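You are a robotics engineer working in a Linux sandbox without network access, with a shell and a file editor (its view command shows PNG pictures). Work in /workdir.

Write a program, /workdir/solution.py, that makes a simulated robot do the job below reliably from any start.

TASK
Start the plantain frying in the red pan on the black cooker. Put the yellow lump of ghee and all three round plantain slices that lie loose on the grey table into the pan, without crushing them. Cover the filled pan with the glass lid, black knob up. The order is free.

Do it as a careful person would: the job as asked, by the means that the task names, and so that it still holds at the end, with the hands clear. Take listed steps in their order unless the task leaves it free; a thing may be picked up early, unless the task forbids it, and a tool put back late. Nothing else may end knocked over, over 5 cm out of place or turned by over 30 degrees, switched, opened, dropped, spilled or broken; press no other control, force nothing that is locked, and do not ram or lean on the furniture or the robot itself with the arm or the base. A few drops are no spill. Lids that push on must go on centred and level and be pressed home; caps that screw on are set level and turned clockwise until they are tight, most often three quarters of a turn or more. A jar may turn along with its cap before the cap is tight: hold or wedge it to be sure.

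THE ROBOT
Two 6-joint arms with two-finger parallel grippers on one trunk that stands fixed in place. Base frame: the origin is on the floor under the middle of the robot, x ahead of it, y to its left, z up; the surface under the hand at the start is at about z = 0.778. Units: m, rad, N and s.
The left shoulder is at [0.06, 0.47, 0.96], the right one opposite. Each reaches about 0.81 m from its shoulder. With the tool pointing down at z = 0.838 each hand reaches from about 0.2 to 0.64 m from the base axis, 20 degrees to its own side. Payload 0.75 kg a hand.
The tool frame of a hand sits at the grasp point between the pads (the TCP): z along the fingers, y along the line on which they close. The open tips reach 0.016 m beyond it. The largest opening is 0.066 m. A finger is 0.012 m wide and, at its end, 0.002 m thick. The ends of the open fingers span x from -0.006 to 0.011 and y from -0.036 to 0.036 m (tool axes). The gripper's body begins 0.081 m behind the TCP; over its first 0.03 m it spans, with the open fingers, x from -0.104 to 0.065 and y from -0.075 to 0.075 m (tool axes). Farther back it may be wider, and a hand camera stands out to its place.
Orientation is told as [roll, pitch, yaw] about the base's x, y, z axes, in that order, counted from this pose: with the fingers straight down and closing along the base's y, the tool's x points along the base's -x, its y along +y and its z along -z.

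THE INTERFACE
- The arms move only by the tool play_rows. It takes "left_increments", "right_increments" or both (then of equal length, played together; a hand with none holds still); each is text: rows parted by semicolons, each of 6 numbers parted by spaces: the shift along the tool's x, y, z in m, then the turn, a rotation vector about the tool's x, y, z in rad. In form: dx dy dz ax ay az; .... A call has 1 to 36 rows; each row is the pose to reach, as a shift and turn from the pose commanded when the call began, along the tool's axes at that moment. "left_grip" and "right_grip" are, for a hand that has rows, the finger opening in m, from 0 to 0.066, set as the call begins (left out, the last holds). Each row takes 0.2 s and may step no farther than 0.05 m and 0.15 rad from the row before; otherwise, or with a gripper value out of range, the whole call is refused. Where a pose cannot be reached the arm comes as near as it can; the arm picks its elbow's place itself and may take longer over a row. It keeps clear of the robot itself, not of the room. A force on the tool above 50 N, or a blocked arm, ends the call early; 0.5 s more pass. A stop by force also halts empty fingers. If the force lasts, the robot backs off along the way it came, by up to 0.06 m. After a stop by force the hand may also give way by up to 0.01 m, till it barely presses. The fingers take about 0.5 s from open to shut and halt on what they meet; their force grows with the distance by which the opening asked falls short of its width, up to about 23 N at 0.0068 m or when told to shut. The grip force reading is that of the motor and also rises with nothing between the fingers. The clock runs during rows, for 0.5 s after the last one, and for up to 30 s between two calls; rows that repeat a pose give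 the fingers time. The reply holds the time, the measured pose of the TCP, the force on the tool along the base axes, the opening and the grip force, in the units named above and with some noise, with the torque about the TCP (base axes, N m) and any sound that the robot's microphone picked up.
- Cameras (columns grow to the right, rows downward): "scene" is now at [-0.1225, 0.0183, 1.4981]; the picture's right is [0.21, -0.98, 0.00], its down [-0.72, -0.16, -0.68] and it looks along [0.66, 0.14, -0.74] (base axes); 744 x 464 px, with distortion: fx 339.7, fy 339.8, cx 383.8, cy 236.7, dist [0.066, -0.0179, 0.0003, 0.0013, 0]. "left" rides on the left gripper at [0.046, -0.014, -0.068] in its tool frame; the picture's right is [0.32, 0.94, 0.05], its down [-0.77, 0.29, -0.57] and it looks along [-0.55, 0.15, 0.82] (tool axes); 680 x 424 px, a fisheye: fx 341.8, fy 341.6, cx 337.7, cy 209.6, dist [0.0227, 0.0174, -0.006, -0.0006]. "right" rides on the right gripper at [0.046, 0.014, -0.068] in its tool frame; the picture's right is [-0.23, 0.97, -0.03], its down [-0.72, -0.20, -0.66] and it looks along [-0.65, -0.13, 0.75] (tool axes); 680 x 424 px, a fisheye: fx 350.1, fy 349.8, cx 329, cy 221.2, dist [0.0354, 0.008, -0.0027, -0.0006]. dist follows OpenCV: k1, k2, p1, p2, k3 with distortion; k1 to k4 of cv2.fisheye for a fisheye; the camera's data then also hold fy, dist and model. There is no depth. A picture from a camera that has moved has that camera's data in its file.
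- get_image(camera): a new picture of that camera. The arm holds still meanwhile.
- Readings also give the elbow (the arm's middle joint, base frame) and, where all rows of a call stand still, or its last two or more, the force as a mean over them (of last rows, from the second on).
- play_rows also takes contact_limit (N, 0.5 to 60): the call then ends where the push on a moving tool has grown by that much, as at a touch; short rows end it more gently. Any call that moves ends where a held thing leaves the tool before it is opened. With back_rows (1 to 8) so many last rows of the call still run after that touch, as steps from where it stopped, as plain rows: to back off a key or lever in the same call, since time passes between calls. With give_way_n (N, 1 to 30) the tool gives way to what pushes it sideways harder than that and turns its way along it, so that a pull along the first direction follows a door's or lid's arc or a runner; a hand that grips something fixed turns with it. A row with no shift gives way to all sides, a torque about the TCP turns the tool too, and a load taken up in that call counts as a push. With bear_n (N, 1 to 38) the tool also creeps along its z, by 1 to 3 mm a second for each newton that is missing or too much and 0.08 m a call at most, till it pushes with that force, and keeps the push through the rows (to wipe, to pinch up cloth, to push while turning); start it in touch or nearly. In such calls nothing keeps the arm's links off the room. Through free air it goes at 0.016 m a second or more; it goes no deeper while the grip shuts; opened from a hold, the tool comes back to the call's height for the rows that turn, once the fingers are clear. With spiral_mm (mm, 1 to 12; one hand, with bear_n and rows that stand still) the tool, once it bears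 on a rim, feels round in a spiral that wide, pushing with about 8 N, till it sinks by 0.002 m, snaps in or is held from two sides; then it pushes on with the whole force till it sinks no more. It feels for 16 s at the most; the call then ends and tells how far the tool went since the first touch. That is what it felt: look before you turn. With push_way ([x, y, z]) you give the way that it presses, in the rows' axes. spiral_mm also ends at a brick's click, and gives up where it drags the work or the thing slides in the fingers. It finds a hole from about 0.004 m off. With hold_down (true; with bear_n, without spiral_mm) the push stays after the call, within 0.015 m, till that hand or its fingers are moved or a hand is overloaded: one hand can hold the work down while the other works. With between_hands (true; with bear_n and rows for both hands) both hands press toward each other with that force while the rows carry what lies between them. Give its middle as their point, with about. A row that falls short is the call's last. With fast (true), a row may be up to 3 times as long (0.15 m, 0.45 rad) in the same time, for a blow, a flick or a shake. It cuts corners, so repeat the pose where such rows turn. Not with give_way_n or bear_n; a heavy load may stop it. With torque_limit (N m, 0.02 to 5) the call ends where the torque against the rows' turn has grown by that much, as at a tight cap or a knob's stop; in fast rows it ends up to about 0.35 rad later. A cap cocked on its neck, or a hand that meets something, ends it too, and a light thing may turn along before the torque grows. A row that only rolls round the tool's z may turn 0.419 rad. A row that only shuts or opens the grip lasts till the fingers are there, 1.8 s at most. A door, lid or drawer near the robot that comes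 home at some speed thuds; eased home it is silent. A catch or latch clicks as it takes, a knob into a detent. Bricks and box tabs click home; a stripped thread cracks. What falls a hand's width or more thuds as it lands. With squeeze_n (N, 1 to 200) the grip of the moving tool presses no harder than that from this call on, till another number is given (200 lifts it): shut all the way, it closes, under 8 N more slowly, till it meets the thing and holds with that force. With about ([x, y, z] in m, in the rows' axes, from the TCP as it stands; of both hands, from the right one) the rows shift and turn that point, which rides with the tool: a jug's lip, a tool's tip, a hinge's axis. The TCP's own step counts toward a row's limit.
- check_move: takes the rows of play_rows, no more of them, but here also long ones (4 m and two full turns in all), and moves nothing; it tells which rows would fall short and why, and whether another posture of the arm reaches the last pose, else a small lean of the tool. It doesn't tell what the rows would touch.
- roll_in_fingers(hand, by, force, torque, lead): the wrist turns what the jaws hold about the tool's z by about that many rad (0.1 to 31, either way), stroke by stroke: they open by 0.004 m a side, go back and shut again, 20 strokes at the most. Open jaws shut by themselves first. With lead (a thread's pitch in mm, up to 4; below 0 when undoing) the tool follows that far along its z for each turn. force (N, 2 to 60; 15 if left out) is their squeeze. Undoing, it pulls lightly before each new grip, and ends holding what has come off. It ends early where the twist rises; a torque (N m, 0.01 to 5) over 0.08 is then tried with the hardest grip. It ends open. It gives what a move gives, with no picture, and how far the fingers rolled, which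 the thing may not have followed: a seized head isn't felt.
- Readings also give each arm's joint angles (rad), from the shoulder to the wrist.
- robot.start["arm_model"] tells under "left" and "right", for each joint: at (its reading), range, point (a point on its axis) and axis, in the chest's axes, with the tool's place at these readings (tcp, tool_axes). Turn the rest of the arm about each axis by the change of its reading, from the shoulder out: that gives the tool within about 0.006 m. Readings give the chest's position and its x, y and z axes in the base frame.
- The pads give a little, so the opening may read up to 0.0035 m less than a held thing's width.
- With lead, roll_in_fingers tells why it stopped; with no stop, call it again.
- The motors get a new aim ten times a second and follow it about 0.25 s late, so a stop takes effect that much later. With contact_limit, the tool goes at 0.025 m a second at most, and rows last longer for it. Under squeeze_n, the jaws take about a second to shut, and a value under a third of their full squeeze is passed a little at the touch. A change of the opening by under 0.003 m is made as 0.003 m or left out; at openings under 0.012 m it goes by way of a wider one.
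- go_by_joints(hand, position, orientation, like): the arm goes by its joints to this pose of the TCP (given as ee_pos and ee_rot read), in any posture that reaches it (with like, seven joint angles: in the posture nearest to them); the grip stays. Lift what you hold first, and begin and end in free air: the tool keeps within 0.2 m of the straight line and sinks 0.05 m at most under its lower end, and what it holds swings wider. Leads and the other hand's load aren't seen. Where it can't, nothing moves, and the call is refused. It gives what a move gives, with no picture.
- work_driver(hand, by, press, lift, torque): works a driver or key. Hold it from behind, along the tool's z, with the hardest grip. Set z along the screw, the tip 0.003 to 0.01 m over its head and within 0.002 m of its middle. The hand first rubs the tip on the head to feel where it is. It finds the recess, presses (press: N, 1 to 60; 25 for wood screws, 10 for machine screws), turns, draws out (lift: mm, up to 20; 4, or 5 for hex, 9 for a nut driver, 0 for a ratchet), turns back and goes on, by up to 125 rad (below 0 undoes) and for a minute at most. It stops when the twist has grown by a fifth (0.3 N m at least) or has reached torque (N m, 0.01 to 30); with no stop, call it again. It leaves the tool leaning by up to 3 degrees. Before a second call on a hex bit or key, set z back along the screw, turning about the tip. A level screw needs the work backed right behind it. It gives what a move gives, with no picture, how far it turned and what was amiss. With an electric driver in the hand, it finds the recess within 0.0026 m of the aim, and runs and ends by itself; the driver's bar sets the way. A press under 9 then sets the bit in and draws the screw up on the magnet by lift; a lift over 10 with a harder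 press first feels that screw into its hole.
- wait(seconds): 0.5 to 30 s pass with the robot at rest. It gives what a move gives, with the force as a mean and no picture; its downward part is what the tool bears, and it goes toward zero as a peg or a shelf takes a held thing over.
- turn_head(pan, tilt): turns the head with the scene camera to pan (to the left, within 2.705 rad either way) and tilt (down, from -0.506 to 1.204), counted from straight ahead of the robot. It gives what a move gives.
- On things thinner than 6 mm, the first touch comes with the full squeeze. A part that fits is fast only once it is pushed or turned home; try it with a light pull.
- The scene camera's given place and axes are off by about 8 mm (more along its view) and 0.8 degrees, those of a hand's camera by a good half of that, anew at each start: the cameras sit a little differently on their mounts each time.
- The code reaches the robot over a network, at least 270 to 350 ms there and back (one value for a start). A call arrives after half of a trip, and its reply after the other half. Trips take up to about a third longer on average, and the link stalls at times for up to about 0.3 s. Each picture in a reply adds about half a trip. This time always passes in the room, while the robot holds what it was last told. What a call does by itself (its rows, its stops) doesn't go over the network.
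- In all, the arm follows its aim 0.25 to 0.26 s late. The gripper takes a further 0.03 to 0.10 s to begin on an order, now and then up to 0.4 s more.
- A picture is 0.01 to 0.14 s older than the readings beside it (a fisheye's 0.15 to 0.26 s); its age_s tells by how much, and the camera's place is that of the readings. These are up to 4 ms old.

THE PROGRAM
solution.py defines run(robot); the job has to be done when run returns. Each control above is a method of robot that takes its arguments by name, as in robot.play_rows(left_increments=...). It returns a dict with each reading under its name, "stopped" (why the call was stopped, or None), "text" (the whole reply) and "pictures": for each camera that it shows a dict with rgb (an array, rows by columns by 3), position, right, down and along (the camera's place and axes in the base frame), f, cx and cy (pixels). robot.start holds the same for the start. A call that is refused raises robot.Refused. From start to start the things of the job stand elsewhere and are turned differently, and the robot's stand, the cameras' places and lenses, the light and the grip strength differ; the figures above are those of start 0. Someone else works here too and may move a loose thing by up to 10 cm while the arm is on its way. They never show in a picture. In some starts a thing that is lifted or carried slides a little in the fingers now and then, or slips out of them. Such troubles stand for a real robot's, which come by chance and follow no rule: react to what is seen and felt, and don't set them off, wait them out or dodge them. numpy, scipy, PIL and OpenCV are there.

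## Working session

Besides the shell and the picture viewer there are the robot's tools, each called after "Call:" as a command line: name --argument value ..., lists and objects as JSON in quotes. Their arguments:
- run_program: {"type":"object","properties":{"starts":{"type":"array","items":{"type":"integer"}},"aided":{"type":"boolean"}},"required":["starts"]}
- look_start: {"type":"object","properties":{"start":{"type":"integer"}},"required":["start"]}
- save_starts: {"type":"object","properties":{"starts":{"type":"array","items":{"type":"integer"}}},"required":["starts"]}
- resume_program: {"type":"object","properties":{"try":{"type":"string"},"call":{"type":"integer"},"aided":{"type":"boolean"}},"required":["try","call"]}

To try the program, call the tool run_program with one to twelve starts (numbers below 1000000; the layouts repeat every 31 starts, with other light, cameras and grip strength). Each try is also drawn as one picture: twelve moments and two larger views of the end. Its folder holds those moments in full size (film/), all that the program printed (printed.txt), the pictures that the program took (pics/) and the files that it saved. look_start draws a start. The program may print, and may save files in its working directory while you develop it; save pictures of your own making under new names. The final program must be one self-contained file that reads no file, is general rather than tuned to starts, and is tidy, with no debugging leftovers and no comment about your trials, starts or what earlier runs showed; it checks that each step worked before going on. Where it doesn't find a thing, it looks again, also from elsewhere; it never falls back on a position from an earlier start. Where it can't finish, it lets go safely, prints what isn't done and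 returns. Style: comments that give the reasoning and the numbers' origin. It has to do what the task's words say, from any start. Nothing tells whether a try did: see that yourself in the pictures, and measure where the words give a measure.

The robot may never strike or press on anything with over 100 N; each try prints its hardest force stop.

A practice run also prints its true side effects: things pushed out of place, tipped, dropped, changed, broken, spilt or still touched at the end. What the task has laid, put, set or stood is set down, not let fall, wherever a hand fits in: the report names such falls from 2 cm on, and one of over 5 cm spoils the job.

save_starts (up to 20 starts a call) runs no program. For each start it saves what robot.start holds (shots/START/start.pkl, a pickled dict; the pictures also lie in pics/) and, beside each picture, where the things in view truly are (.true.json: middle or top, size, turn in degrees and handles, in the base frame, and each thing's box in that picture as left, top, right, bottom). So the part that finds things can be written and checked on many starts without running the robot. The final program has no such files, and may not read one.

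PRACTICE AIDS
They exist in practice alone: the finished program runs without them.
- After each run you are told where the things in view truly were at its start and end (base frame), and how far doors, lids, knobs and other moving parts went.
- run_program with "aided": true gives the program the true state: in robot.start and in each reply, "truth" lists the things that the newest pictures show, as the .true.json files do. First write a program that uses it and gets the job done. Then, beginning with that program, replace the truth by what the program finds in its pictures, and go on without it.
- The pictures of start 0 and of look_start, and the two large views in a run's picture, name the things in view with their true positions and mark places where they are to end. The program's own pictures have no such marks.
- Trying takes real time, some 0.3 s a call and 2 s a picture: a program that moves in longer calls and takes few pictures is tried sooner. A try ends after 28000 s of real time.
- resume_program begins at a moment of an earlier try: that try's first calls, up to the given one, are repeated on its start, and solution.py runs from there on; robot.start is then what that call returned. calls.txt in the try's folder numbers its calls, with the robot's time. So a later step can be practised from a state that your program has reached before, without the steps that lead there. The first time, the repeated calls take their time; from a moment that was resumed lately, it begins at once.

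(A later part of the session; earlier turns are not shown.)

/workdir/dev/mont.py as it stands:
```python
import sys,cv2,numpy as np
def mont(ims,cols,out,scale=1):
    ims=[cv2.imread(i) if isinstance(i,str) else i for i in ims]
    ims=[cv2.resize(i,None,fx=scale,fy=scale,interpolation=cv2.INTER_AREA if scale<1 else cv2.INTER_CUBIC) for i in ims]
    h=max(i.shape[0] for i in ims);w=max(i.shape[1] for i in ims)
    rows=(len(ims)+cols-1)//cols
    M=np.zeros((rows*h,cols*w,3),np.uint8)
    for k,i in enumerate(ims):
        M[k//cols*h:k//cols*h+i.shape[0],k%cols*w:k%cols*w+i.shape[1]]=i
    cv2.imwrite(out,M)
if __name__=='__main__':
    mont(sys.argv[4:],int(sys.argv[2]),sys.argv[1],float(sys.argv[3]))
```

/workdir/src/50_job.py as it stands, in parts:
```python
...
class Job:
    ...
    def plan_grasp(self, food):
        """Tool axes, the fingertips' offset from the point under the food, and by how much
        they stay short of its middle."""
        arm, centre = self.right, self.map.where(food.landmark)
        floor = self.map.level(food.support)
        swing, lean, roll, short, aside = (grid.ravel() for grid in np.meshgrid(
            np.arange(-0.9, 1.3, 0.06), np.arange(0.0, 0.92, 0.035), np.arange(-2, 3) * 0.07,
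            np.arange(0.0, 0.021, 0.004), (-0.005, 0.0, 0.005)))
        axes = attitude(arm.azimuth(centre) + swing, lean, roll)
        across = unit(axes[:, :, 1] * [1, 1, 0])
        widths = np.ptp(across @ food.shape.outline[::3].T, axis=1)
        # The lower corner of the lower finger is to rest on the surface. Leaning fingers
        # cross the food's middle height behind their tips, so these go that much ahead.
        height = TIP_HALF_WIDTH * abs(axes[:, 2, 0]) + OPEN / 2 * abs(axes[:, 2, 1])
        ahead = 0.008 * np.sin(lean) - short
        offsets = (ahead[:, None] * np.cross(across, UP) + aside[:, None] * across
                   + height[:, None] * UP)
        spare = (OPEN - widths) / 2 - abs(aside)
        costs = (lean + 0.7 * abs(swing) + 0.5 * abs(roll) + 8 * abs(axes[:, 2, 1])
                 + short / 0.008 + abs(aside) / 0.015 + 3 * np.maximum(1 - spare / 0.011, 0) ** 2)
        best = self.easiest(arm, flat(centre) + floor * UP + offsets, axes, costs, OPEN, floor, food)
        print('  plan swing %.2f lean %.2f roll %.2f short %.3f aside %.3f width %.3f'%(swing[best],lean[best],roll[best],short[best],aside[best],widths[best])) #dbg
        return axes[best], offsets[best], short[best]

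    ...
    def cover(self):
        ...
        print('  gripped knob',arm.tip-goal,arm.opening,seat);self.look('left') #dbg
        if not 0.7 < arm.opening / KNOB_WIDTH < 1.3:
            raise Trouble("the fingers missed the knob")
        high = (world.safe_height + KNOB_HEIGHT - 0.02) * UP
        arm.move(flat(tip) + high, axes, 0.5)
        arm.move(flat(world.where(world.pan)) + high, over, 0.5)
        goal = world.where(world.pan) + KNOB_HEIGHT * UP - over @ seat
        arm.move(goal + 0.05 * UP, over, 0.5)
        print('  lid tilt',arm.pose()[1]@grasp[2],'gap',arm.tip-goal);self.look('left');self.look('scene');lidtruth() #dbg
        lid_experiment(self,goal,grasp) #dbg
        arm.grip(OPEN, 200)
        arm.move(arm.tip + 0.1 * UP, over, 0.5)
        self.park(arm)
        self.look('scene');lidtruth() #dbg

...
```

```bash
cd /workdir && for s in 0 1 2 5 7; do echo == $s; grep -v '^      \.' runs/013_start$s/trace.txt | grep 'plan swing\|width\|touch at\|ease\|gripped \[\|holds\|Looking\|release\|\[pic.*right' | sed 's/  */ /g; s/ call [0-9]* right//' | tr '\n' ' ' | sed 's/plan swing/\nplan swing/g; s/ease /e/g' | cut -c1-520; echo; done
```

```text
== 0
 [pic 2]  [pic 5]  [pic 6]  [pic 7]  [pic 8]  [pic 9]  
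plan swing -0.00 lean 0.14 roll 0.00 short 0.000 aside 0.000 width 0.038  [pic 10]  width 0.0384 ghee False  touch at [0.0019 0. 0.0086] b 4.6  e1.7 b -1.7  eased [ 0.0077 -0.0006 0.002 ]  [pic 11]  gripped [ 0.0087 -0.0004 0.0028] opening 0.0272 seat [0.012 0. 0.0114]  [pic 12]  [pic 13]  holds: share 0.10 opening 0.0271 Looking again: the fingers missed a piece of food.  [pic 15]  [pic 16]  [pic 17]  [pic 18]  [pic 19]  
plan swing -0.00 lean 0.11 roll 0.00 short 0.000 aside 0.000 width 0.038  [pic 20]  width 0.0374 ghee False  touch at [ 0. -0.0002 0.0001] b 4.9  e1.0 b -1.7  eased [ 0.002 -0.0007 0.0009]  [pic 21]  gripped [ 0.0035 -0.0008 0.0015] opening 0.0339 seat [0.0066 0. 0.0109]  [pic 22]  [pic 23]  holds: share 0.91 opening 0.0338  [pic 25]  holds: share 0.93 opening 0.0338  releat [-0.0001 0.0009 0.0004] b 2.4  [pic 26]  [pic 27]  [pic 28]  [pic 29]  holds: share 0.00 opening 0.0498  
plan swing -0.00 lean 0.32 roll 0.00 short 0.000 aside 0.000 width 0.039  [pic 30]  width 0.0401 ghee False  touch at [-0.0005 0.0001 0.0009] b 5.9  e1.1 b -0.1  eased [ 0.0011 -0.0001 0.0012]  [pic 31]  gripped [0.0033 0.001 0.0024] opening 0.0335 seat [0.0082 0. 0.0128]  [pic 32]  [pic 33]  holds: share 0.91 opening 0.0306  [pic 35]  holds: share 0.91 opening 0.0306  releat [-0.0008 -0.0002 -0.0025] b 1.6  [pic 36]  [pic 37]  [pic 38]  [pic 39]  holds: share 0.00 opening 0.0466  
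plan swing -0.00 lean 0.56 roll 0.00 short 0.000 aside 0.000 width 0.036  [pic 40]  width 0.0363 ghee False  touch at [0. 0.0006 0.0004] b 5.2  e1.3 b -0.1  eased [0.0019 0.001 0.0014]  [pic 41]  gripped [0.0026 0.002 0.0016] opening 0.0302 seat [0.0085 0. 0.0108]  [pic 42]  [pic 43]  holds: share 0.86 opening 0.0302  [pic 45]  holds: share 0.86 opening 0.0302  releat [-0.0012 -0.0014 0.0011] b 2.8  [pic 46]  [pic 47]  [pic 48]  [pic 49]  holds: share 0.01 opening 0.0462  
plan swing -0.06 lean 0.14 roll 0.00 short 0.000 aside 0.000 width 0.049  [pic 50]  width 0.0504 ghee True  touch at [ 0.0008 -0.0002 -0.0008] b 5.4  e0.9 b -1.9  eased [0.0018 0.0008 0.0007]  [pic 51]  gripped [0.0032 0.0015 0.0037] opening 0.0396 seat [0.0073 0. 0.0131]  [pic 52]  [pic 53]  holds: share 0.31 opening 0.0393  [pic 55]  holds: share 0.01 opening 0.0393 Looking again: a piece of food slipped out of the fingers.  [pic 57]  [pic 58]  [pic 59]  
plan swing 0.18 lean 0.25 roll 0.00 short 0.000 aside 0.000 width 0.041  [pic 60]  width 0.0439 ghee True  touch at [-0.0008 0.0007 -0.0004] b 4.5  e8.2 b 0.2  eased [0.0005 0.0031 0.0081]  [pic 61]  gripped [0.0005 0.0018 0.0018] opening 0.0338 seat [0.0055 0. 0.0119]  [pic 62]  [pic 63]  holds: share 1.00 opening 0.0337  [pic 65]  holds: share 0.99 opening 0.0337  releat [ 0.0004 0.0006 -0. ] b 2.6  [pic 66]  [pic 67]  [pic 68]  [pic 69]  holds: share 0.00 opening 0.0496  [pic 70] 

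== 1
 [pic 2]  [pic 5]  [pic 6]  [pic 7]  [pic 8]  [pic 9]  
plan swing -0.00 lean 0.28 roll 0.00 short 0.000 aside 0.000 width 0.039  [pic 10]  width 0.0400 ghee False  touch at [0.001 0.001 0.0007] b 4.4  e-0.1 b -1.4  e0.0 b -3.5  e0.0 b -4.4  e0.3 b -4.2  e4.7 b -3.8  eased [0.0036 0.0013 0.0047]  [pic 11]  gripped [0.0053 0.0008 0.0068] opening 0.0338 seat [0.0108 0. 0.0156]  [pic 12]  [pic 13]  holds: share 1.00 opening 0.0338  [pic 15]  holds: share 1.00 opening 0.0338  releat [-0.0007 0.0002 0.0002] b 2.8  [pic 16]  [pic 17]  [pic 18]  [pic 19]  holds: share 0.00 ope
plan swing -0.00 lean 0.32 roll 0.00 short 0.000 aside 0.000 width 0.040  [pic 20]  width 0.0412 ghee False  touch at [0.0011 0.0007 0.0002] b 6.6  e0.4 b -0.7  e0.4 b -2.1  e0.4 b -2.9  e0.8 b -4.4  eased [0.0021 0.0021 0.0008]  [pic 21]  gripped [0.0025 0.0023 0.0015] opening 0.0338 seat [0.0076 0. 0.0121]  [pic 22]  [pic 23]  holds: share 1.00 opening 0.0338  [pic 25]  holds: share 1.00 opening 0.0338  releat [-0.0001 0.0014 0.0009] b 2.1  [pic 26]  [pic 27]  [pic 28]  [pic 29]  holds: share 0.07 opening 0.0496 
plan swing -0.00 lean 0.56 roll 0.00 short 0.000 aside 0.000 width 0.036  [pic 30]  width 0.0367 ghee False  touch at [-0.0001 -0.0009 0.0012] b 5.2  e-0.0 b -0.1  e0.1 b -1.8  e0.1 b -3.9  e0.0 b -4.8  e0.2 b -5.2  e1.3 b -4.6  eased [-0.0001 -0.0008 0.0014]  [pic 31]  gripped [ 0.001 -0.0012 0.0046] opening 0.0321 seat [0.008 0. 0.0149]  [pic 32]  [pic 33]  holds: share 0.86 opening 0.0293  [pic 35]  holds: share 0.88 opening 0.0293  releat [-0.0003 0.0001 0.0007] b 2.8  [pic 36]  [pic 37]  [pic 38]  [pic 39]  ho
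plan swing 0.96 lean 0.70 roll 0.00 short 0.000 aside 0.000 width 0.041  [pic 40]  width 0.0421 ghee True  touch at [0.0003 0.0012 0.0002] b 4.9  e0.3 b -1.0  e0.4 b -3.5  e0.5 b -4.0  e0.7 b -4.4  e0.8 b -4.9  eased [0.0023 0.003 0.0012]  [pic 41]  gripped [0.0023 0.003 0.0013] opening 0.031 seat [0.0081 0. 0.0088]  [pic 42]  [pic 43]  holds: share 1.00 opening 0.0309  [pic 45]  holds: share 1.00 opening 0.0309  releat [ 0.0005 0.0018 -0. ] b 2.4  [pic 46]  [pic 47]  [pic 48]  [pic 49]  holds: share 0.00 opening 0

== 2
 [pic 2]  [pic 5]  [pic 6]  [pic 7]  [pic 8]  [pic 9]  
plan swing -0.00 lean 0.32 roll 0.00 short 0.000 aside 0.000 width 0.040  [pic 10]  width 0.0403 ghee False  touch at [0.0005 0.0015 0.0028] b 4.0  e-0.0 b -1.4  e-0.0 b -3.9  e0.9 b -3.9  eased [0.0021 0.002 0.001 ]  [pic 11]  gripped [0.0024 0.0025 0.0021] opening 0.0333 seat [0.0077 0. 0.0123]  [pic 12]  [pic 13]  holds: share 1.00 opening 0.0332  [pic 15]  holds: share 1.00 opening 0.0332  releat [-0.0004 0.0005 0.0005] b 2.4  [pic 16]  [pic 17]  [pic 18]  [pic 19]  holds: share 0.00 opening 0.0491  
plan swing -0.00 lean 0.32 roll 0.00 short 0.000 aside 0.000 width 0.041  [pic 20]  width 0.0407 ghee False  touch at [-0.0011 -0.0004 -0.0021] b 4.1  e2.1 b -0.5  eased [-0.0005 0.001 0.0017]  [pic 21]  gripped [-0. 0.0012 0.0032] opening 0.0333 seat [0.0058 0. 0.015 ]  [pic 22]  [pic 23]  holds: share 1.00 opening 0.0332  [pic 25]  holds: share 1.00 opening 0.0330  releat [-0.0013 -0.0009 0.0011] b 2.9  [pic 26]  [pic 27]  [pic 28]  [pic 29]  holds: share 0.00 opening 0.0490  
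plan swing -0.00 lean 0.56 roll 0.00 short 0.000 aside 0.000 width 0.037  [pic 30]  width 0.0364 ghee False  touch at [0.0014 0.0007 0.0003] b 5.0  e0.3 b -0.5  e0.3 b -1.3  e0.7 b -3.8  e1.1 b -3.4  eased [0.0017 0.0004 0.0011]  [pic 31]  gripped [ 0.0015 -0.0001 -0.0001] opening 0.0311 seat [0.0059 0. 0.0103]  [pic 32]  [pic 33]  holds: share 0.99 opening 0.0309  [pic 35]  holds: share 0.87 opening 0.0309  releat [-0.0009 -0.0005 0.0009] b 2.3  [pic 36]  [pic 37]  [pic 38]  [pic 39]  holds: share 0.00 opening 0.0
plan swing 0.84 lean 0.77 roll 0.00 short 0.000 aside 0.000 width 0.043  [pic 40]  width 0.0427 ghee True  touch at [ 0.0039 0.0019 -0.001 ] b 6.3  e0.1 b 0.4  e0.2 b -1.9  e0.3 b -3.9  e0.5 b -3.8  e0.6 b -4.5  e0.4 b -4.8  e3.2 b -4.9  eased [0.0053 0.0027 0.0034]  [pic 41]  gripped [0.0061 0.0036 0.0075] opening 0.0321 seat [0.013 0. 0.0115]  [pic 42]  [pic 43]  holds: share 0.00 opening 0.0321 Looking again: the fingers missed a piece of food.  [pic 45]  [pic 46]  [pic 47]  
plan swing 0.84 lean 0.81 roll 0.00 short 0.000 aside 0.000 width 0.042  [pic 48]  width 0.0426 ghee True  touch at [ 0.001 0.0007 -0.001 ] b 5.5  e0.1 b -0.7  e-0.1 b -2.6  e0.0 b -2.6  e0.0 b -3.9  e0.0 b -4.6  e0.1 b -4.2  e4.2 b -4.3  eased [0.0019 0.0018 0.0041]  [pic 49]  gripped [0.0019 0.0018 0.0041] opening 0.0308 seat [0.0094 0. 0.0112]  [pic 50]  [pic 51]  holds: share 0.00 opening 0.0337 Looking again: the fingers missed a piece of food.  [pic 53]  [pic 54]  [pic 55]  
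plan swing 0.84 lean 0.81 roll 0.00 short 0.000 aside 0.000 width 0.052  [pic 56]  width 0.0473 ghee True  touch at [-0.0014 0.0003 -0.0005] b 4.9  e0.1 b -1.1  e-0.0 b -2.0  e0.7 b -3.2  e1.0 b -3.2  eased [0.0004 0.0013 0.0009]  [pic 57]  gripped [ 0.0005 0.0016 -0.0001] opening 0.0354 seat [0.0063 0. 0.0088]  [pic 58]  [pic 59]  holds: share 0.99 opening 0.0355  [pic 61]  holds: share 0.99 opening 0.0355  releat [ 0.0005 -0.0012 -0.0008] b 3.0  [pic 62]  [pic 63]  [pic 64]  [pic 65]  holds: share 0.00 opening 0.

== 5
 [pic 2]  [pic 5]  [pic 6]  [pic 7]  [pic 8]  [pic 9]  
plan swing -0.00 lean 0.28 roll 0.00 short 0.000 aside 0.000 width 0.039  [pic 10]  width 0.0397 ghee False  touch at [ 0.0019 -0.0012 0.0024] b 5.0  e0.1 b -0.1  e0.9 b -3.9  eased [ 0.0039 -0.0009 0.0011]  [pic 11]  gripped [ 0.0069 -0.0006 0.0045] opening 0.0302 seat [0.0113 0. 0.013 ]  [pic 12]  [pic 13]  holds: share 1.00 opening 0.0301  [pic 15]  holds: share 0.99 opening 0.0301  releat [-0.0009 -0.0008 0.0009] b 2.0  [pic 16]  [pic 17]  [pic 18]  [pic 19]  holds: share 0.00 opening 0.0461  
plan swing -0.00 lean 0.35 roll 0.00 short 0.000 aside 0.000 width 0.040  [pic 20]  width 0.0413 ghee False  touch at [-0.0009 -0.001 0.0001] b 5.9  e0.2 b -0.7  e0.7 b -2.1  eased [ 0.0003 -0.0005 0.0007]  [pic 21]  gripped [ 0.0014 -0.0013 0.0009] opening 0.0341 seat [0.0056 0. 0.0123]  [pic 22]  [pic 23]  holds: share 0.98 opening 0.0340  [pic 25]  holds: share 0.96 opening 0.0340  releat [-0.0002 -0. -0.001 ] b 2.4  [pic 26]  [pic 27]  [pic 28]  [pic 29]  holds: share 0.01 opening 0.0500  
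plan swing -0.00 lean 0.56 roll 0.00 short 0.000 aside 0.000 width 0.036  [pic 30]  width 0.0373 ghee False  touch at [-0.0006 0.0003 0.0008] b 5.6  e0.5 b -0.5  e0.5 b -2.1  e0.6 b -2.8  e0.5 b -3.1  e0.8 b -3.3  eased [0.001 0.0008 0.0009]  [pic 31]  gripped [0.001 0.0007 0.0007] opening 0.031 seat [0.0064 0. 0.0111]  [pic 32]  [pic 33]  holds: share 0.95 opening 0.0307  [pic 35]  holds: share 0.94 opening 0.0307  releat [-0.0026 -0.0021 0.0001] b 2.3  [pic 36]  [pic 37]  [pic 38]  [pic 39]  holds: share 0.01 ope
plan swing 0.96 lean 0.63 roll 0.00 short 0.000 aside 0.000 width 0.041  [pic 40]  width 0.0409 ghee True  touch at [-0.0006 -0.0007 -0.0011] b 5.8  e0.1 b -0.4  e0.2 b -3.1  e0.2 b -3.2  e0.1 b -4.3  e1.8 b -4.2  eased [0.0005 0. 0.0019]  [pic 41] Looking again: the right arm halted: stopped in row 1 (right hand): the held thing left the tool; the commanded pose is now the measured one.  [pic 43]  [pic 44]  [pic 45]  [pic 46]  [pic 47]  [pic 48]  [pic 49] 

== 7
 [pic 2]  [pic 5]  [pic 6]  [pic 7]  [pic 8]  [pic 9]  
plan swing -0.00 lean 0.11 roll 0.00 short 0.000 aside 0.000 width 0.038  [pic 10]  width 0.0379 ghee False  touch at [ 0.0004 -0.0005 -0.0049] b 6.7  e-0.0 b 0.3  e2.1 b -4.0  eased [-0.0008 0. 0.0019]  [pic 11]  gripped [-0.0005 -0.0008 0.0028] opening 0.0342 seat [0.0029 0. 0.0132]  [pic 12]  [pic 13]  holds: share 0.99 opening 0.0341  [pic 15]  holds: share 1.00 opening 0.0341  releat [-0.0002 -0.0002 0.0009] b 1.8  [pic 16]  [pic 17]  [pic 18]  [pic 19]  holds: share 0.00 opening 0.0501  
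plan swing -0.00 lean 0.32 roll 0.00 short 0.000 aside 0.000 width 0.039  [pic 20]  width 0.0399 ghee False  touch at [0.0033 0.0019 0.0006] b 4.6  e-0.2 b -1.3  e-0.3 b -3.4  e-0.1 b -4.0  e-0.1 b -4.2  e-0.4 b -4.6  e3.8 b -4.4  eased [0.0021 0.0033 0.0039]  [pic 21]  gripped [0.003 0.0034 0.0055] opening 0.0338 seat [0.0097 0. 0.0158]  [pic 22]  [pic 23]  holds: share 1.00 opening 0.0337  [pic 25]  holds: share 1.00 opening 0.0337  releat [-0.0004 -0.0015 -0.001 ] b 1.6  [pic 26]  [pic 27]  [pic 28]  [pic 29]  h
plan swing -0.00 lean 0.53 roll 0.00 short 0.000 aside 0.000 width 0.037  [pic 30]  width 0.0366 ghee False  touch at [0.0034 0.0002 0.0005] b 4.8  e0.2 b -1.0  e1.6 b -2.4  eased [0.0049 0.0004 0.0018]  [pic 31]  gripped [ 0.005 -0.0005 0.0017] opening 0.0307 seat [0.0095 0. 0.0102]  [pic 32]  [pic 33]  holds: share 0.87 opening 0.0306  [pic 35]  holds: share 0.80 opening 0.0306  releat [-0.0003 0.0005 0.0001] b 2.3  [pic 36]  [pic 37]  [pic 38]  [pic 39]  holds: share 0.00 opening 0.0466  
plan swing 0.90 lean 0.67 roll 0.00 short 0.000 aside 0.000 width 0.041  [pic 40]  width 0.0426 ghee True  touch at [ 0.0002 0.0008 -0.0002] b 4.3  e0.3 b -1.3  e0.0 b -3.2  e2.4 b -1.8  eased [0.0023 0.0016 0.0025]  [pic 41]  gripped [0.0028 0.0015 0.0024] opening 0.0323 seat [0.0075 0. 0.0103]  [pic 42]  [pic 43]  holds: share 1.00 opening 0.0322  [pic 45]  holds: share 1.00 opening 0.0322  releat [ 0.0004 0.0001 -0.0003] b 2.0  [pic 46]  [pic 47]  [pic 48]  [pic 49]  holds: share 0.00 opening 0.0481  [pic 50] 
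```

```bash
cd /workdir && cat dev/pics.py && python dev/pics.py 6 0.75 1 013_0:11-13,51-53,55,60-63,66 013_2:41-43,49-51,56-59,62,63 013_7:41,42,46,47,48 013_5:41
```

```text
import sys,pickle,re
sys.path.insert(0,'/workdir/dev')
from mont import mont
# usage: pics.py cols scale crop(0/1) run:pic,pic,a-b ...
cols,scale,crop=int(sys.argv[1]),float(sys.argv[2]),int(sys.argv[3]);ims=[]
import cv2
for a in sys.argv[4:]:
    d,l=a.split(':');P=[r['pictures'] for n,k,r in pickle.load(open('/workdir/runs/'+d.replace('_','_start')+'/log.pkl','rb')) if n=='get_image']
    for t in l.split(','):
        t=list(map(int,t.split('-')))
        for i in range(t[0],t[-1]+1):
            c,p=list(P[i-1].items())[0];im=p['rgb'][...,::-1].copy()
            if crop: im=(im[110:370,220:560] if c=='scene' else im[0:260,170:510]).copy()
            cv2.putText(im,'%s:%d'%(d,i),(3,14),0,.5,(0,255,0),1);ims.append(im)
mont(ims,cols,'/workdir/dev/m1.png',scale)
```

View /workdir/dev/m1.png

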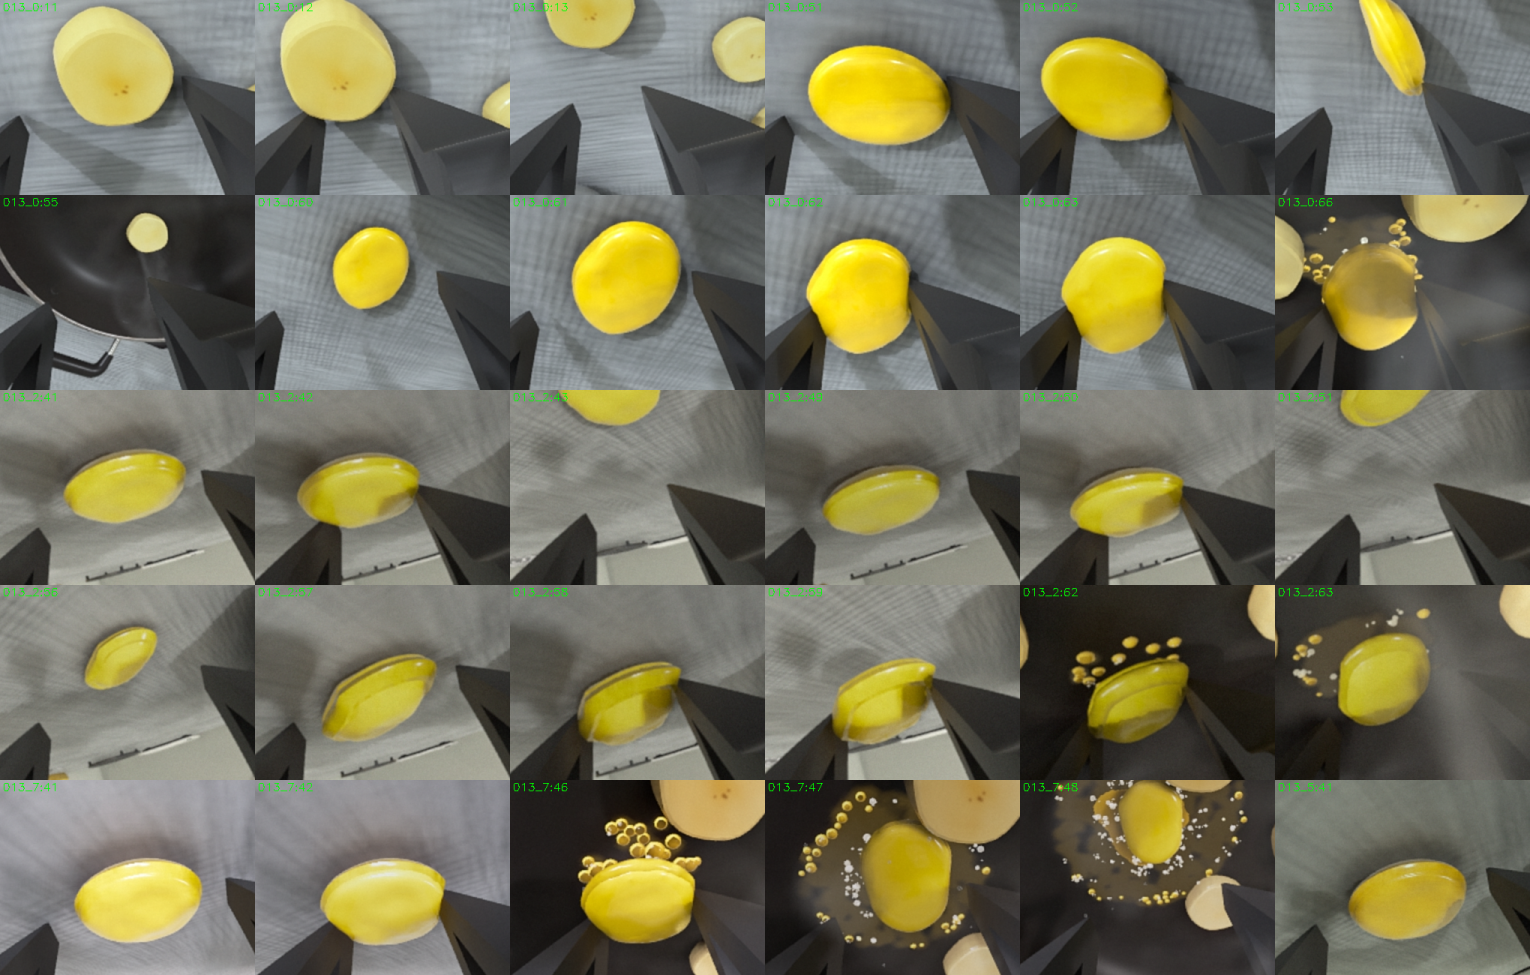

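```bash
cd /workdir
for s in 0 2 5 7; do echo == $s; sed -n '/lid lean/,$p' runs/013_start$s/trace.txt | grep -v '^      \.\|\[pic\|report\|knobs' | sed 's/  */ /g' | tr '\n' ' ' | sed 's/lidtruth/\nT/g' | cut -c1-330; echo; done; grep -A6 'gripped knob' runs/013_start1/trace.txt | sed 's/  */ /g' | cut -c1-200
```

```text
== 0
 lid lean 0.42 swing 0.70  at knob [-0.0001 -0.0007 -0.0008]  gripped knob [-0.0004 -0.0008 -0.001 ] 0.0411 [-0.0016 0. -0.0137]  lid tilt [0.0329 0.0156 0.9993] gap [-0.0013 0.0022 0.0335]  
T [-0.003 -0.003 0.082] tilt 2 foot 0.091  
T [-0.003 -0.003 0.082] tilt 2 foot 0.091  knob-pan [-0.003 -0.002 0.106] b -0.3 tilt [0.0329 0.0156 0.9993] gap [-0.0013 0.0022 0.0335]  
T [-0.001 -0.001 0.07 ] tilt 2 foot 0.078  knob-pan [ 0. -0.001 0.093] b -0.9 tilt [0.0438 0.0003 0.999 ] gap [0.0005 0.0042 0.021 ]  
T [-0.001 0.001 0.062] tilt 3 foot 0.069  knob-pan [0. 0.001 0.086] b -0.7 tilt [ 0.0523 -0.0118 0.9986] gap [0.0014 0.0056 0.0133]  
T [0. 0.002 0.057] tilt 3 foot 0.062  knob-pan [0.001 0.001 0.08 ] b -0.6 tilt [ 0.0571 -0.0194 0.9982] gap [0.002 0.0062 0.0076]  
T [0.001 0.001 0.053] tilt 3 foot 0.059  knob-pan [0.002 0.001 0.077] b 0.1 tilt [ 0.0564 -0.0199 0.9982] gap [0.0027 0.0055 0.0041]  
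T [0.001 0. 0.051] tilt 2 foot 0.06  knob-pan [0.002 0. 0.075] b 0.8 tilt [ 0.0573 -0.0244 0.9981] gap [0.0031 0.0054 0.0021]  
T [0.002 0. 0.051] tilt 2 foot 0.06  knob-pan [0.002 0. 0.074] b 0.6 tilt [ 0.0534 -0.0231 0.9983] gap [0.0034 0.0049 0.0017]  
T [0.001 0. 0.049] tilt 1 foot 0.061  knob-pan [0.002 0. 0.073] b 0.9 tilt [ 0.0516 -0.0322 0.9981] gap [0.003 0.0044 0.0003]  
T [ 0.001 -0.001 0.049] tilt 1 foot 0.061  knob-pan [ 0.001 -0.001 0.072] b 1.1 tilt [ 0.0483 -0.0361 0.9982] gap [ 0.0023 0.0046 -0.0003]  
T [0. 0. 0.048] tilt 0 foot 0.061  knob-pan [0.001 0. 0.071] b 2.6 tilt [ 0.0497 -0.0466 0.9977] gap [ 0.0018 0.0046 -0.0015]  
T [0. 0. 0.047] tilt 0 foot 0.061  knob-pan [0.001 0. 0.07 ] b 2.7 tilt [ 0.0497 -0.0466 0.9977] gap [ 0.0018 0.0046 -0.0016]  touched  
T [ 0. -0.001 0.047] tilt 0 foot 0.061  knob-pan [ 0. -0.001 0.07 ] b 4.8 tilt [ 0.0523 -0.0472 0.9975] gap [ 0.0014 0.0045 -0.0024]  
T [ 0. -0.001 0.047] tilt 0 foot 0.061  knob-pan [ 0. -0.001 0.07 ] b 5.0 tilt [ 0.0523 -0.0472 0.9975] gap [ 0.0015 0.0043 -0.0024]  
T [ 0. -0.001 0.047] tilt 0 foot 0.061  knob-pan [ 0. -0.001 0.07 ] b 4.8 tilt [ 0.0549 -0.049 0.9973] gap [ 0.0016 0.0038 -0.0023]  
T [ 0. -0.001 0.047] tilt 0 foot 0.061  knob-pan [ 0. -0.001 0.07 ] b 5.8 tilt [ 0.0564 -0.0479 0.9973] gap [ 0.0015 0.0038 -0.0024]  
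T [ 0. -0.001 0.047] tilt 0 foot 0.061 

== 2
 lid lean 0.30 swing 0.00  at knob [ 0.0012 0.0001 -0.0005]  gripped knob [ 0.0011 -0. -0.0006] 0.0406 [ 0.0008 0. -0.0139]  lid tilt [-0.0276 0.0382 0.9989] gap [0.0004 0.0012 0.041 ]  
T [ 0.002 -0.004 0.088] tilt 4 foot 0.09  
T [ 0.002 -0.004 0.088] tilt 4 foot 0.09  knob-pan [ 0. -0.003 0.111] b 0.5 tilt [-0.0276 0.0382 0.9989] gap [0.0004 0.0012 0.041 ]  
T [-0.002 0. 0.071] tilt 2 foot 0.078  knob-pan [-0.003 0. 0.094] b 0.7 tilt [-0.0046 0.0095 0.9999] gap [-0.0019 0.0033 0.0272]  
T [-0.002 0. 0.059] tilt 2 foot 0.068  knob-pan [-0.002 -0.001 0.082] b 0.6 tilt [ 0.0142 -0.0128 0.9998] gap [-0.0021 0.0031 0.0128]  
T [ 0.001 -0.001 0.057] tilt 2 foot 0.066  knob-pan [ 0. -0.001 0.081] b 1.6 tilt [ 0.0124 -0.0103 0.9999] gap [0.0003 0.0033 0.0108]  
T [0. 0. 0.052] tilt 2 foot 0.062  knob-pan [ 0. -0.001 0.076] b 0.5 tilt [ 0.0183 -0.0184 0.9997] gap [0.0004 0.0038 0.0055]  
T [-0.001 0.001 0.05 ] tilt 2 foot 0.061  knob-pan [-0.002 0. 0.074] b 2.0 tilt [ 0.0281 -0.0263 0.9993] gap [-0.0013 0.0044 0.0036]  
T [-0.002 0. 0.048] tilt 0 foot 0.061  knob-pan [-0.002 0. 0.071] b 3.0 tilt [ 0.0318 -0.0297 0.9991] gap [-0.0013 0.0043 0.0012]  touched  
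T [0. 0. 0.047] tilt 0 foot 0.061  knob-pan [0. 0. 0.07] b 4.2 tilt [ 0.0307 -0.0267 0.9992] gap [ 0.0004 0.0038 -0.0002]  
T [ 0.001 -0.001 0.047] tilt 0 foot 0.061  knob-pan [ 0.001 -0.001 0.07 ] b 3.9 tilt [ 0.0235 -0.0234 0.9995] gap [ 0.0016 0.0031 -0.0001]  
T [ 0.001 -0.001 0.047] tilt 0 foot 0.061  knob-pan [ 0.001 -0.001 0.07 ] b 4.0 tilt [ 0.0246 -0.025 0.9994] gap [ 0.0017 0.0032 -0.0001]  
T [ 0.001 -0.001 0.047] tilt 0 foot 0.061  knob-pan [ 0.001 -0.001 0.07 ] b 4.0 tilt [ 0.0246 -0.025 0.9994] gap [ 0.0016 0.0034 -0.0001]  
T [ 0.001 -0.001 0.047] tilt 0 foot 0.061 

== 5
 lid lean 0.48 swing 0.70  at knob [-0.0002 0.0007 -0.002 ]  gripped knob [ 0.0005 0.001 -0.002 ] 0.0406 [-0.0009 -0. -0.0153]  lid tilt [ 0.0191 -0.0034 0.9998] gap [0.0002 0.003 0.0395]  
T [-0.002 0.004 0.095] tilt 2 foot 0.104  
T [-0.002 0.004 0.095] tilt 2 foot 0.104  knob-pan [-0.002 0.005 0.118] b 1.1 tilt [ 0.0191 -0.0034 0.9998] gap [0.0002 0.003 0.0395]  
T [-0.001 0.002 0.074] tilt 2 foot 0.084  knob-pan [0. 0.002 0.097] b 0.7 tilt [ 0.0332 -0.0216 0.9992] gap [0.0017 0.0012 0.0184]  
T [0.001 0. 0.068] tilt 2 foot 0.079  knob-pan [0.001 0. 0.092] b 1.0 tilt [ 0.032 -0.02 0.9993] gap [ 0.0032 -0.0012 0.012 ]  
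T [ 0. -0.001 0.065] tilt 2 foot 0.076  knob-pan [ 0.001 -0.001 0.089] b 0.7 tilt [ 0.0358 -0.0222 0.9991] gap [ 0.0027 -0.0019 0.0096]  
T [0. 0. 0.06] tilt 2 foot 0.069  knob-pan [0.001 0. 0.084] b 0.8 tilt [ 0.0398 -0.0341 0.9986] gap [ 0.002 -0.0011 0.0045]  
T [-0.001 0.001 0.057] tilt 3 foot 0.065  knob-pan [0. 0. 0.081] b 0.9 tilt [ 0.0439 -0.0398 0.9982] gap [ 0.0019 -0.0008 0.0013]  
T [-0.001 0. 0.055] tilt 3 foot 0.062  knob-pan [0. 0. 0.078] b 0.9 tilt [ 0.0462 -0.043 0.998 ] gap [ 0.0016 -0.0007 -0.0013]  
T [ 0. -0.001 0.053] tilt 3 foot 0.061  knob-pan [ 0.001 -0.001 0.076] b 1.2 tilt [ 0.045 -0.0414 0.9981] gap [ 0.0027 -0.0015 -0.0034]  
T [ 0. -0.001 0.052] tilt 2 foot 0.06  knob-pan [ 0.001 -0.001 0.075] b 1.5 tilt [ 0.0465 -0.0403 0.9981] gap [ 0.0028 -0.002 -0.0045]  
T [ 0.001 -0.001 0.05 ] tilt 2 foot 0.061  knob-pan [0.001 0. 0.073] b 1.6 tilt [ 0.0445 -0.0454 0.998 ] gap [ 0.0032 -0.0014 -0.0064]  
T [0.001 0. 0.047] tilt 1 foot 0.062  knob-pan [0.001 0. 0.071] b 2.2 tilt [ 0.048 -0.054 0.9974] gap [ 0.0024 -0.0006 -0.0089]  
T [0.001 0.001 0.046] tilt 0 foot 0.062  knob-pan [0.001 0.001 0.07 ] b 2.2 tilt [ 0.05 -0.0599 0.997 ] gap [ 0.002 -0.0001 -0.01 ]  touched  
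T [0. 0.001 0.046] tilt 0 foot 0.062  knob-pan [0. 0.001 0.07 ] b 3.5 tilt [ 0.0532 -0.0613 0.9967] gap [ 0.0015 0.0001 -0.0101]  
T [0. 0.001 0.046] tilt 0 foot 0.062  knob-pan [0. 0.001 0.07 ] b 4.7 tilt [ 0.0536 -0.0586 0.9968] gap [ 0.0019 -0.0006 -0.0102]  
T [0.001 0. 0.046] tilt 0 foot 0.062  knob-pan [0.001 0. 0.07 ] b 5.7 tilt [ 0.0525 -0.0569 0.997 ] gap [ 0.0023 -0.001 -0.0104]  
T [ 0.001 -0.002 0.046] tilt 0 foot 0.062  knob-pan [ 0.001 -0.002 0.07 ] b 5.5 tilt [ 0.0504 -0.0523 0.9974] gap [ 0.0024 -0.0029 -0.0106]  
T [ 0.001 -0.002 0.046] tilt 0 foot 0.062 

== 7
 lid lean 0.72 swing 1.00  at knob [-0.0003 0.0009 0.0012]  gripped knob [-0.0005 0.0009 0.0003] 0.0386 [-0.0005 -0. -0.0129]  lid tilt [ 0.0231 -0.0136 0.9996] gap [-0.0008 0.0032 0.0353]  
T [-0.003 0.006 0.09 ] tilt 2 foot 0.099  
T [-0.003 0.006 0.09 ] tilt 2 foot 0.099  knob-pan [-0.002 0.006 0.114] b 0.4 tilt [ 0.0231 -0.0136 0.9996] gap [-0.0008 0.0032 0.0353]  
T [-0.001 0.003 0.071] tilt 2 foot 0.078  knob-pan [0. 0.003 0.095] b 0.7 tilt [ 0.0296 -0.0249 0.9993] gap [ 0.0015 -0.0003 0.0163]  
T [ 0.001 -0.001 0.067] tilt 2 foot 0.076  knob-pan [ 0.002 -0.001 0.091] b 0.7 tilt [ 0.0217 -0.0109 0.9997] gap [ 0.0032 -0.0044 0.0126]  
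T [ 0. -0.001 0.06 ] tilt 2 foot 0.067  knob-pan [ 0.001 -0.002 0.083] b 0.1 tilt [ 0.0257 -0.0166 0.9995] gap [ 0.0026 -0.0043 0.0067]  
T [-0.001 0. 0.058] tilt 3 foot 0.064  knob-pan [ 0. -0.001 0.081] b -0.1 tilt [ 0.0309 -0.0228 0.9993] gap [ 0.0016 -0.004 0.0029]  
T [-0.001 0. 0.055] tilt 3 foot 0.061  knob-pan [ 0. -0.001 0.078] b 0.2 tilt [ 0.0331 -0.0261 0.9991] gap [ 0.0016 -0.0038 0.0006]  
T [-0.001 0. 0.053] tilt 3 foot 0.059  knob-pan [ 0. -0.001 0.076] b 1.0 tilt [ 0.0331 -0.0322 0.9989] gap [ 0.0015 -0.0038 -0.0024]  
T [ 0. -0.001 0.051] tilt 2 foot 0.059  knob-pan [ 0.001 -0.001 0.075] b 0.8 tilt [ 0.031 -0.0323 0.999 ] gap [ 0.0026 -0.0039 -0.0037]  
T [ 0.001 -0.001 0.049] tilt 1 foot 0.06  knob-pan [ 0.001 -0.001 0.073] b 0.6 tilt [ 0.0334 -0.0343 0.9989] gap [ 0.0029 -0.0043 -0.0057]  
T [0.001 0. 0.049] tilt 1 foot 0.061  knob-pan [0.002 0. 0.072] b 0.7 tilt [ 0.032 -0.0412 0.9986] gap [ 0.0034 -0.0032 -0.0064]  
T [0.001 0. 0.048] tilt 1 foot 0.061  knob-pan [0.001 0. 0.071] b 1.5 tilt [ 0.032 -0.0459 0.9984] gap [ 0.0029 -0.0023 -0.0072]  
T [0.001 0. 0.048] tilt 1 foot 0.061  knob-pan [0.001 0. 0.071] b 1.6 tilt [ 0.0306 -0.0468 0.9984] gap [ 0.0028 -0.0022 -0.0073]  
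T [0.001 0. 0.047] tilt 0 foot 0.061  knob-pan [0.001 0. 0.071] b 2.5 tilt [ 0.0281 -0.0495 0.9984] gap [ 0.0029 -0.0025 -0.008 ]  
T [0.001 0. 0.047] tilt 0 foot 0.061  knob-pan [0.001 0. 0.07 ] b 3.4 tilt [ 0.0284 -0.0517 0.9983] gap [ 0.0027 -0.0023 -0.0085]  touched  
T [0.001 0. 0.047] tilt 0 foot 0.061  knob-pan [0.001 0. 0.07 ] b 4.5 tilt [ 0.029 -0.0513 0.9983] gap [ 0.0026 -0.0023 -0.0085]  
T [0.001 0. 0.047] tilt 0 foot 0.061  knob-pan [0.001 0. 0.07 ] b 4.5 tilt [ 0.0312 -0.0546 0.998 ] gap [ 0.0026 -0.0024 -0.0086]  
T [0.001 0. 0.047] tilt 0 foot 0.061  knob-pan [0.001 0. 0.07 ] b 5.1 tilt [ 0.0314 -0.0546 0.998 ] gap [ 0.0024 -0.0025 -0.0086]  
T [0. 0. 0.047] tilt 0 foot 0.061  knob-pan [0. 0. 0.07] b 5.1 tilt [ 0.0365 -0.0596 0.9976] gap [ 0.0016 -0.0029 -0.0085]  
T [0. 0. 0.047] tilt 0 foot 0.061 

 gripped knob [ 0.0019 -0.0006 -0.0025] 0.0405 [-0.0011 -0. -0.0158]
 [pic 56 call 202 left]
 . 284.9 l 15 cmd [0.4981 0.3263 1.0698] err [ 2.3 -0.1 -28.8] [ 0.5 3.7 -0.1] b -5.7 w 0.0404 27.9 q [0.098, 0.169, 0.0, 1.529, 0.562, 1.232, -1.105] None
 . 286.6 l 25 cmd [ 0.3827 -0.0282 1.0688] err [114. 342.9 -16.2] [-1.5 2.9 -6.9] b 0.9 w 0.0 20.9 q [0.127, 0.141, 0.0, 1.532, 0.555, 1.211, -1.073] stopped in row 4 (left hand): the held thing left 
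Crash Traceback (most recent call last):
 File "solution.py", line 1370, in run
 try: _run(_Robot(robot))
```

```bash
cd /workdir && for s in 0 2 5 7; do sed -n '/lid tilt/,$p' runs/013_start$s/trace.txt | grep '\[pic' | sed -n '1,2p' | tr '\n' ' '; sed -n '/lid tilt/,$p' runs/013_start$s/trace.txt | grep '\[pic' | tail -2 | tr '\n' ' '; echo; done
```

```text
  [pic 77 call 259 left]   [pic 78 call 260 scene]   [pic 95 call 291 left]   [pic 96 call 296 scene] 
  [pic 73 call 279 left]   [pic 74 call 280 scene]   [pic 87 call 303 left]   [pic 88 call 308 scene] 
  [pic 56 call 203 left]   [pic 57 call 204 scene]   [pic 75 call 237 left]   [pic 76 call 242 scene] 
  [pic 57 call 199 left]   [pic 58 call 200 scene]   [pic 78 call 237 left]   [pic 79 call 242 scene] 
```

```bash
cd /workdir && python dev/pics.py 3 0.75 0 013_0:77,95 013_2:73 013_5:56 013_7:57,78 && cp dev/m1.png dev/m2.png && python dev/pics.py 4 1.1 1 013_0:78,96 013_2:74,88 013_5:57,76 013_7:58,79 && python -c "
import cv2,numpy as np
a,b=cv2.imread('/workdir/dev/m2.png'),cv2.imread('/workdir/dev/m1.png');w=max(a.shape[1],b.shape[1])
cv2.imwrite('/workdir/dev/m1.png',np.vstack([np.pad(x,((0,0),(0,w-x.shape[1]),(0,0))) for x in(a,b)]))"
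```

```text
(no output)
```

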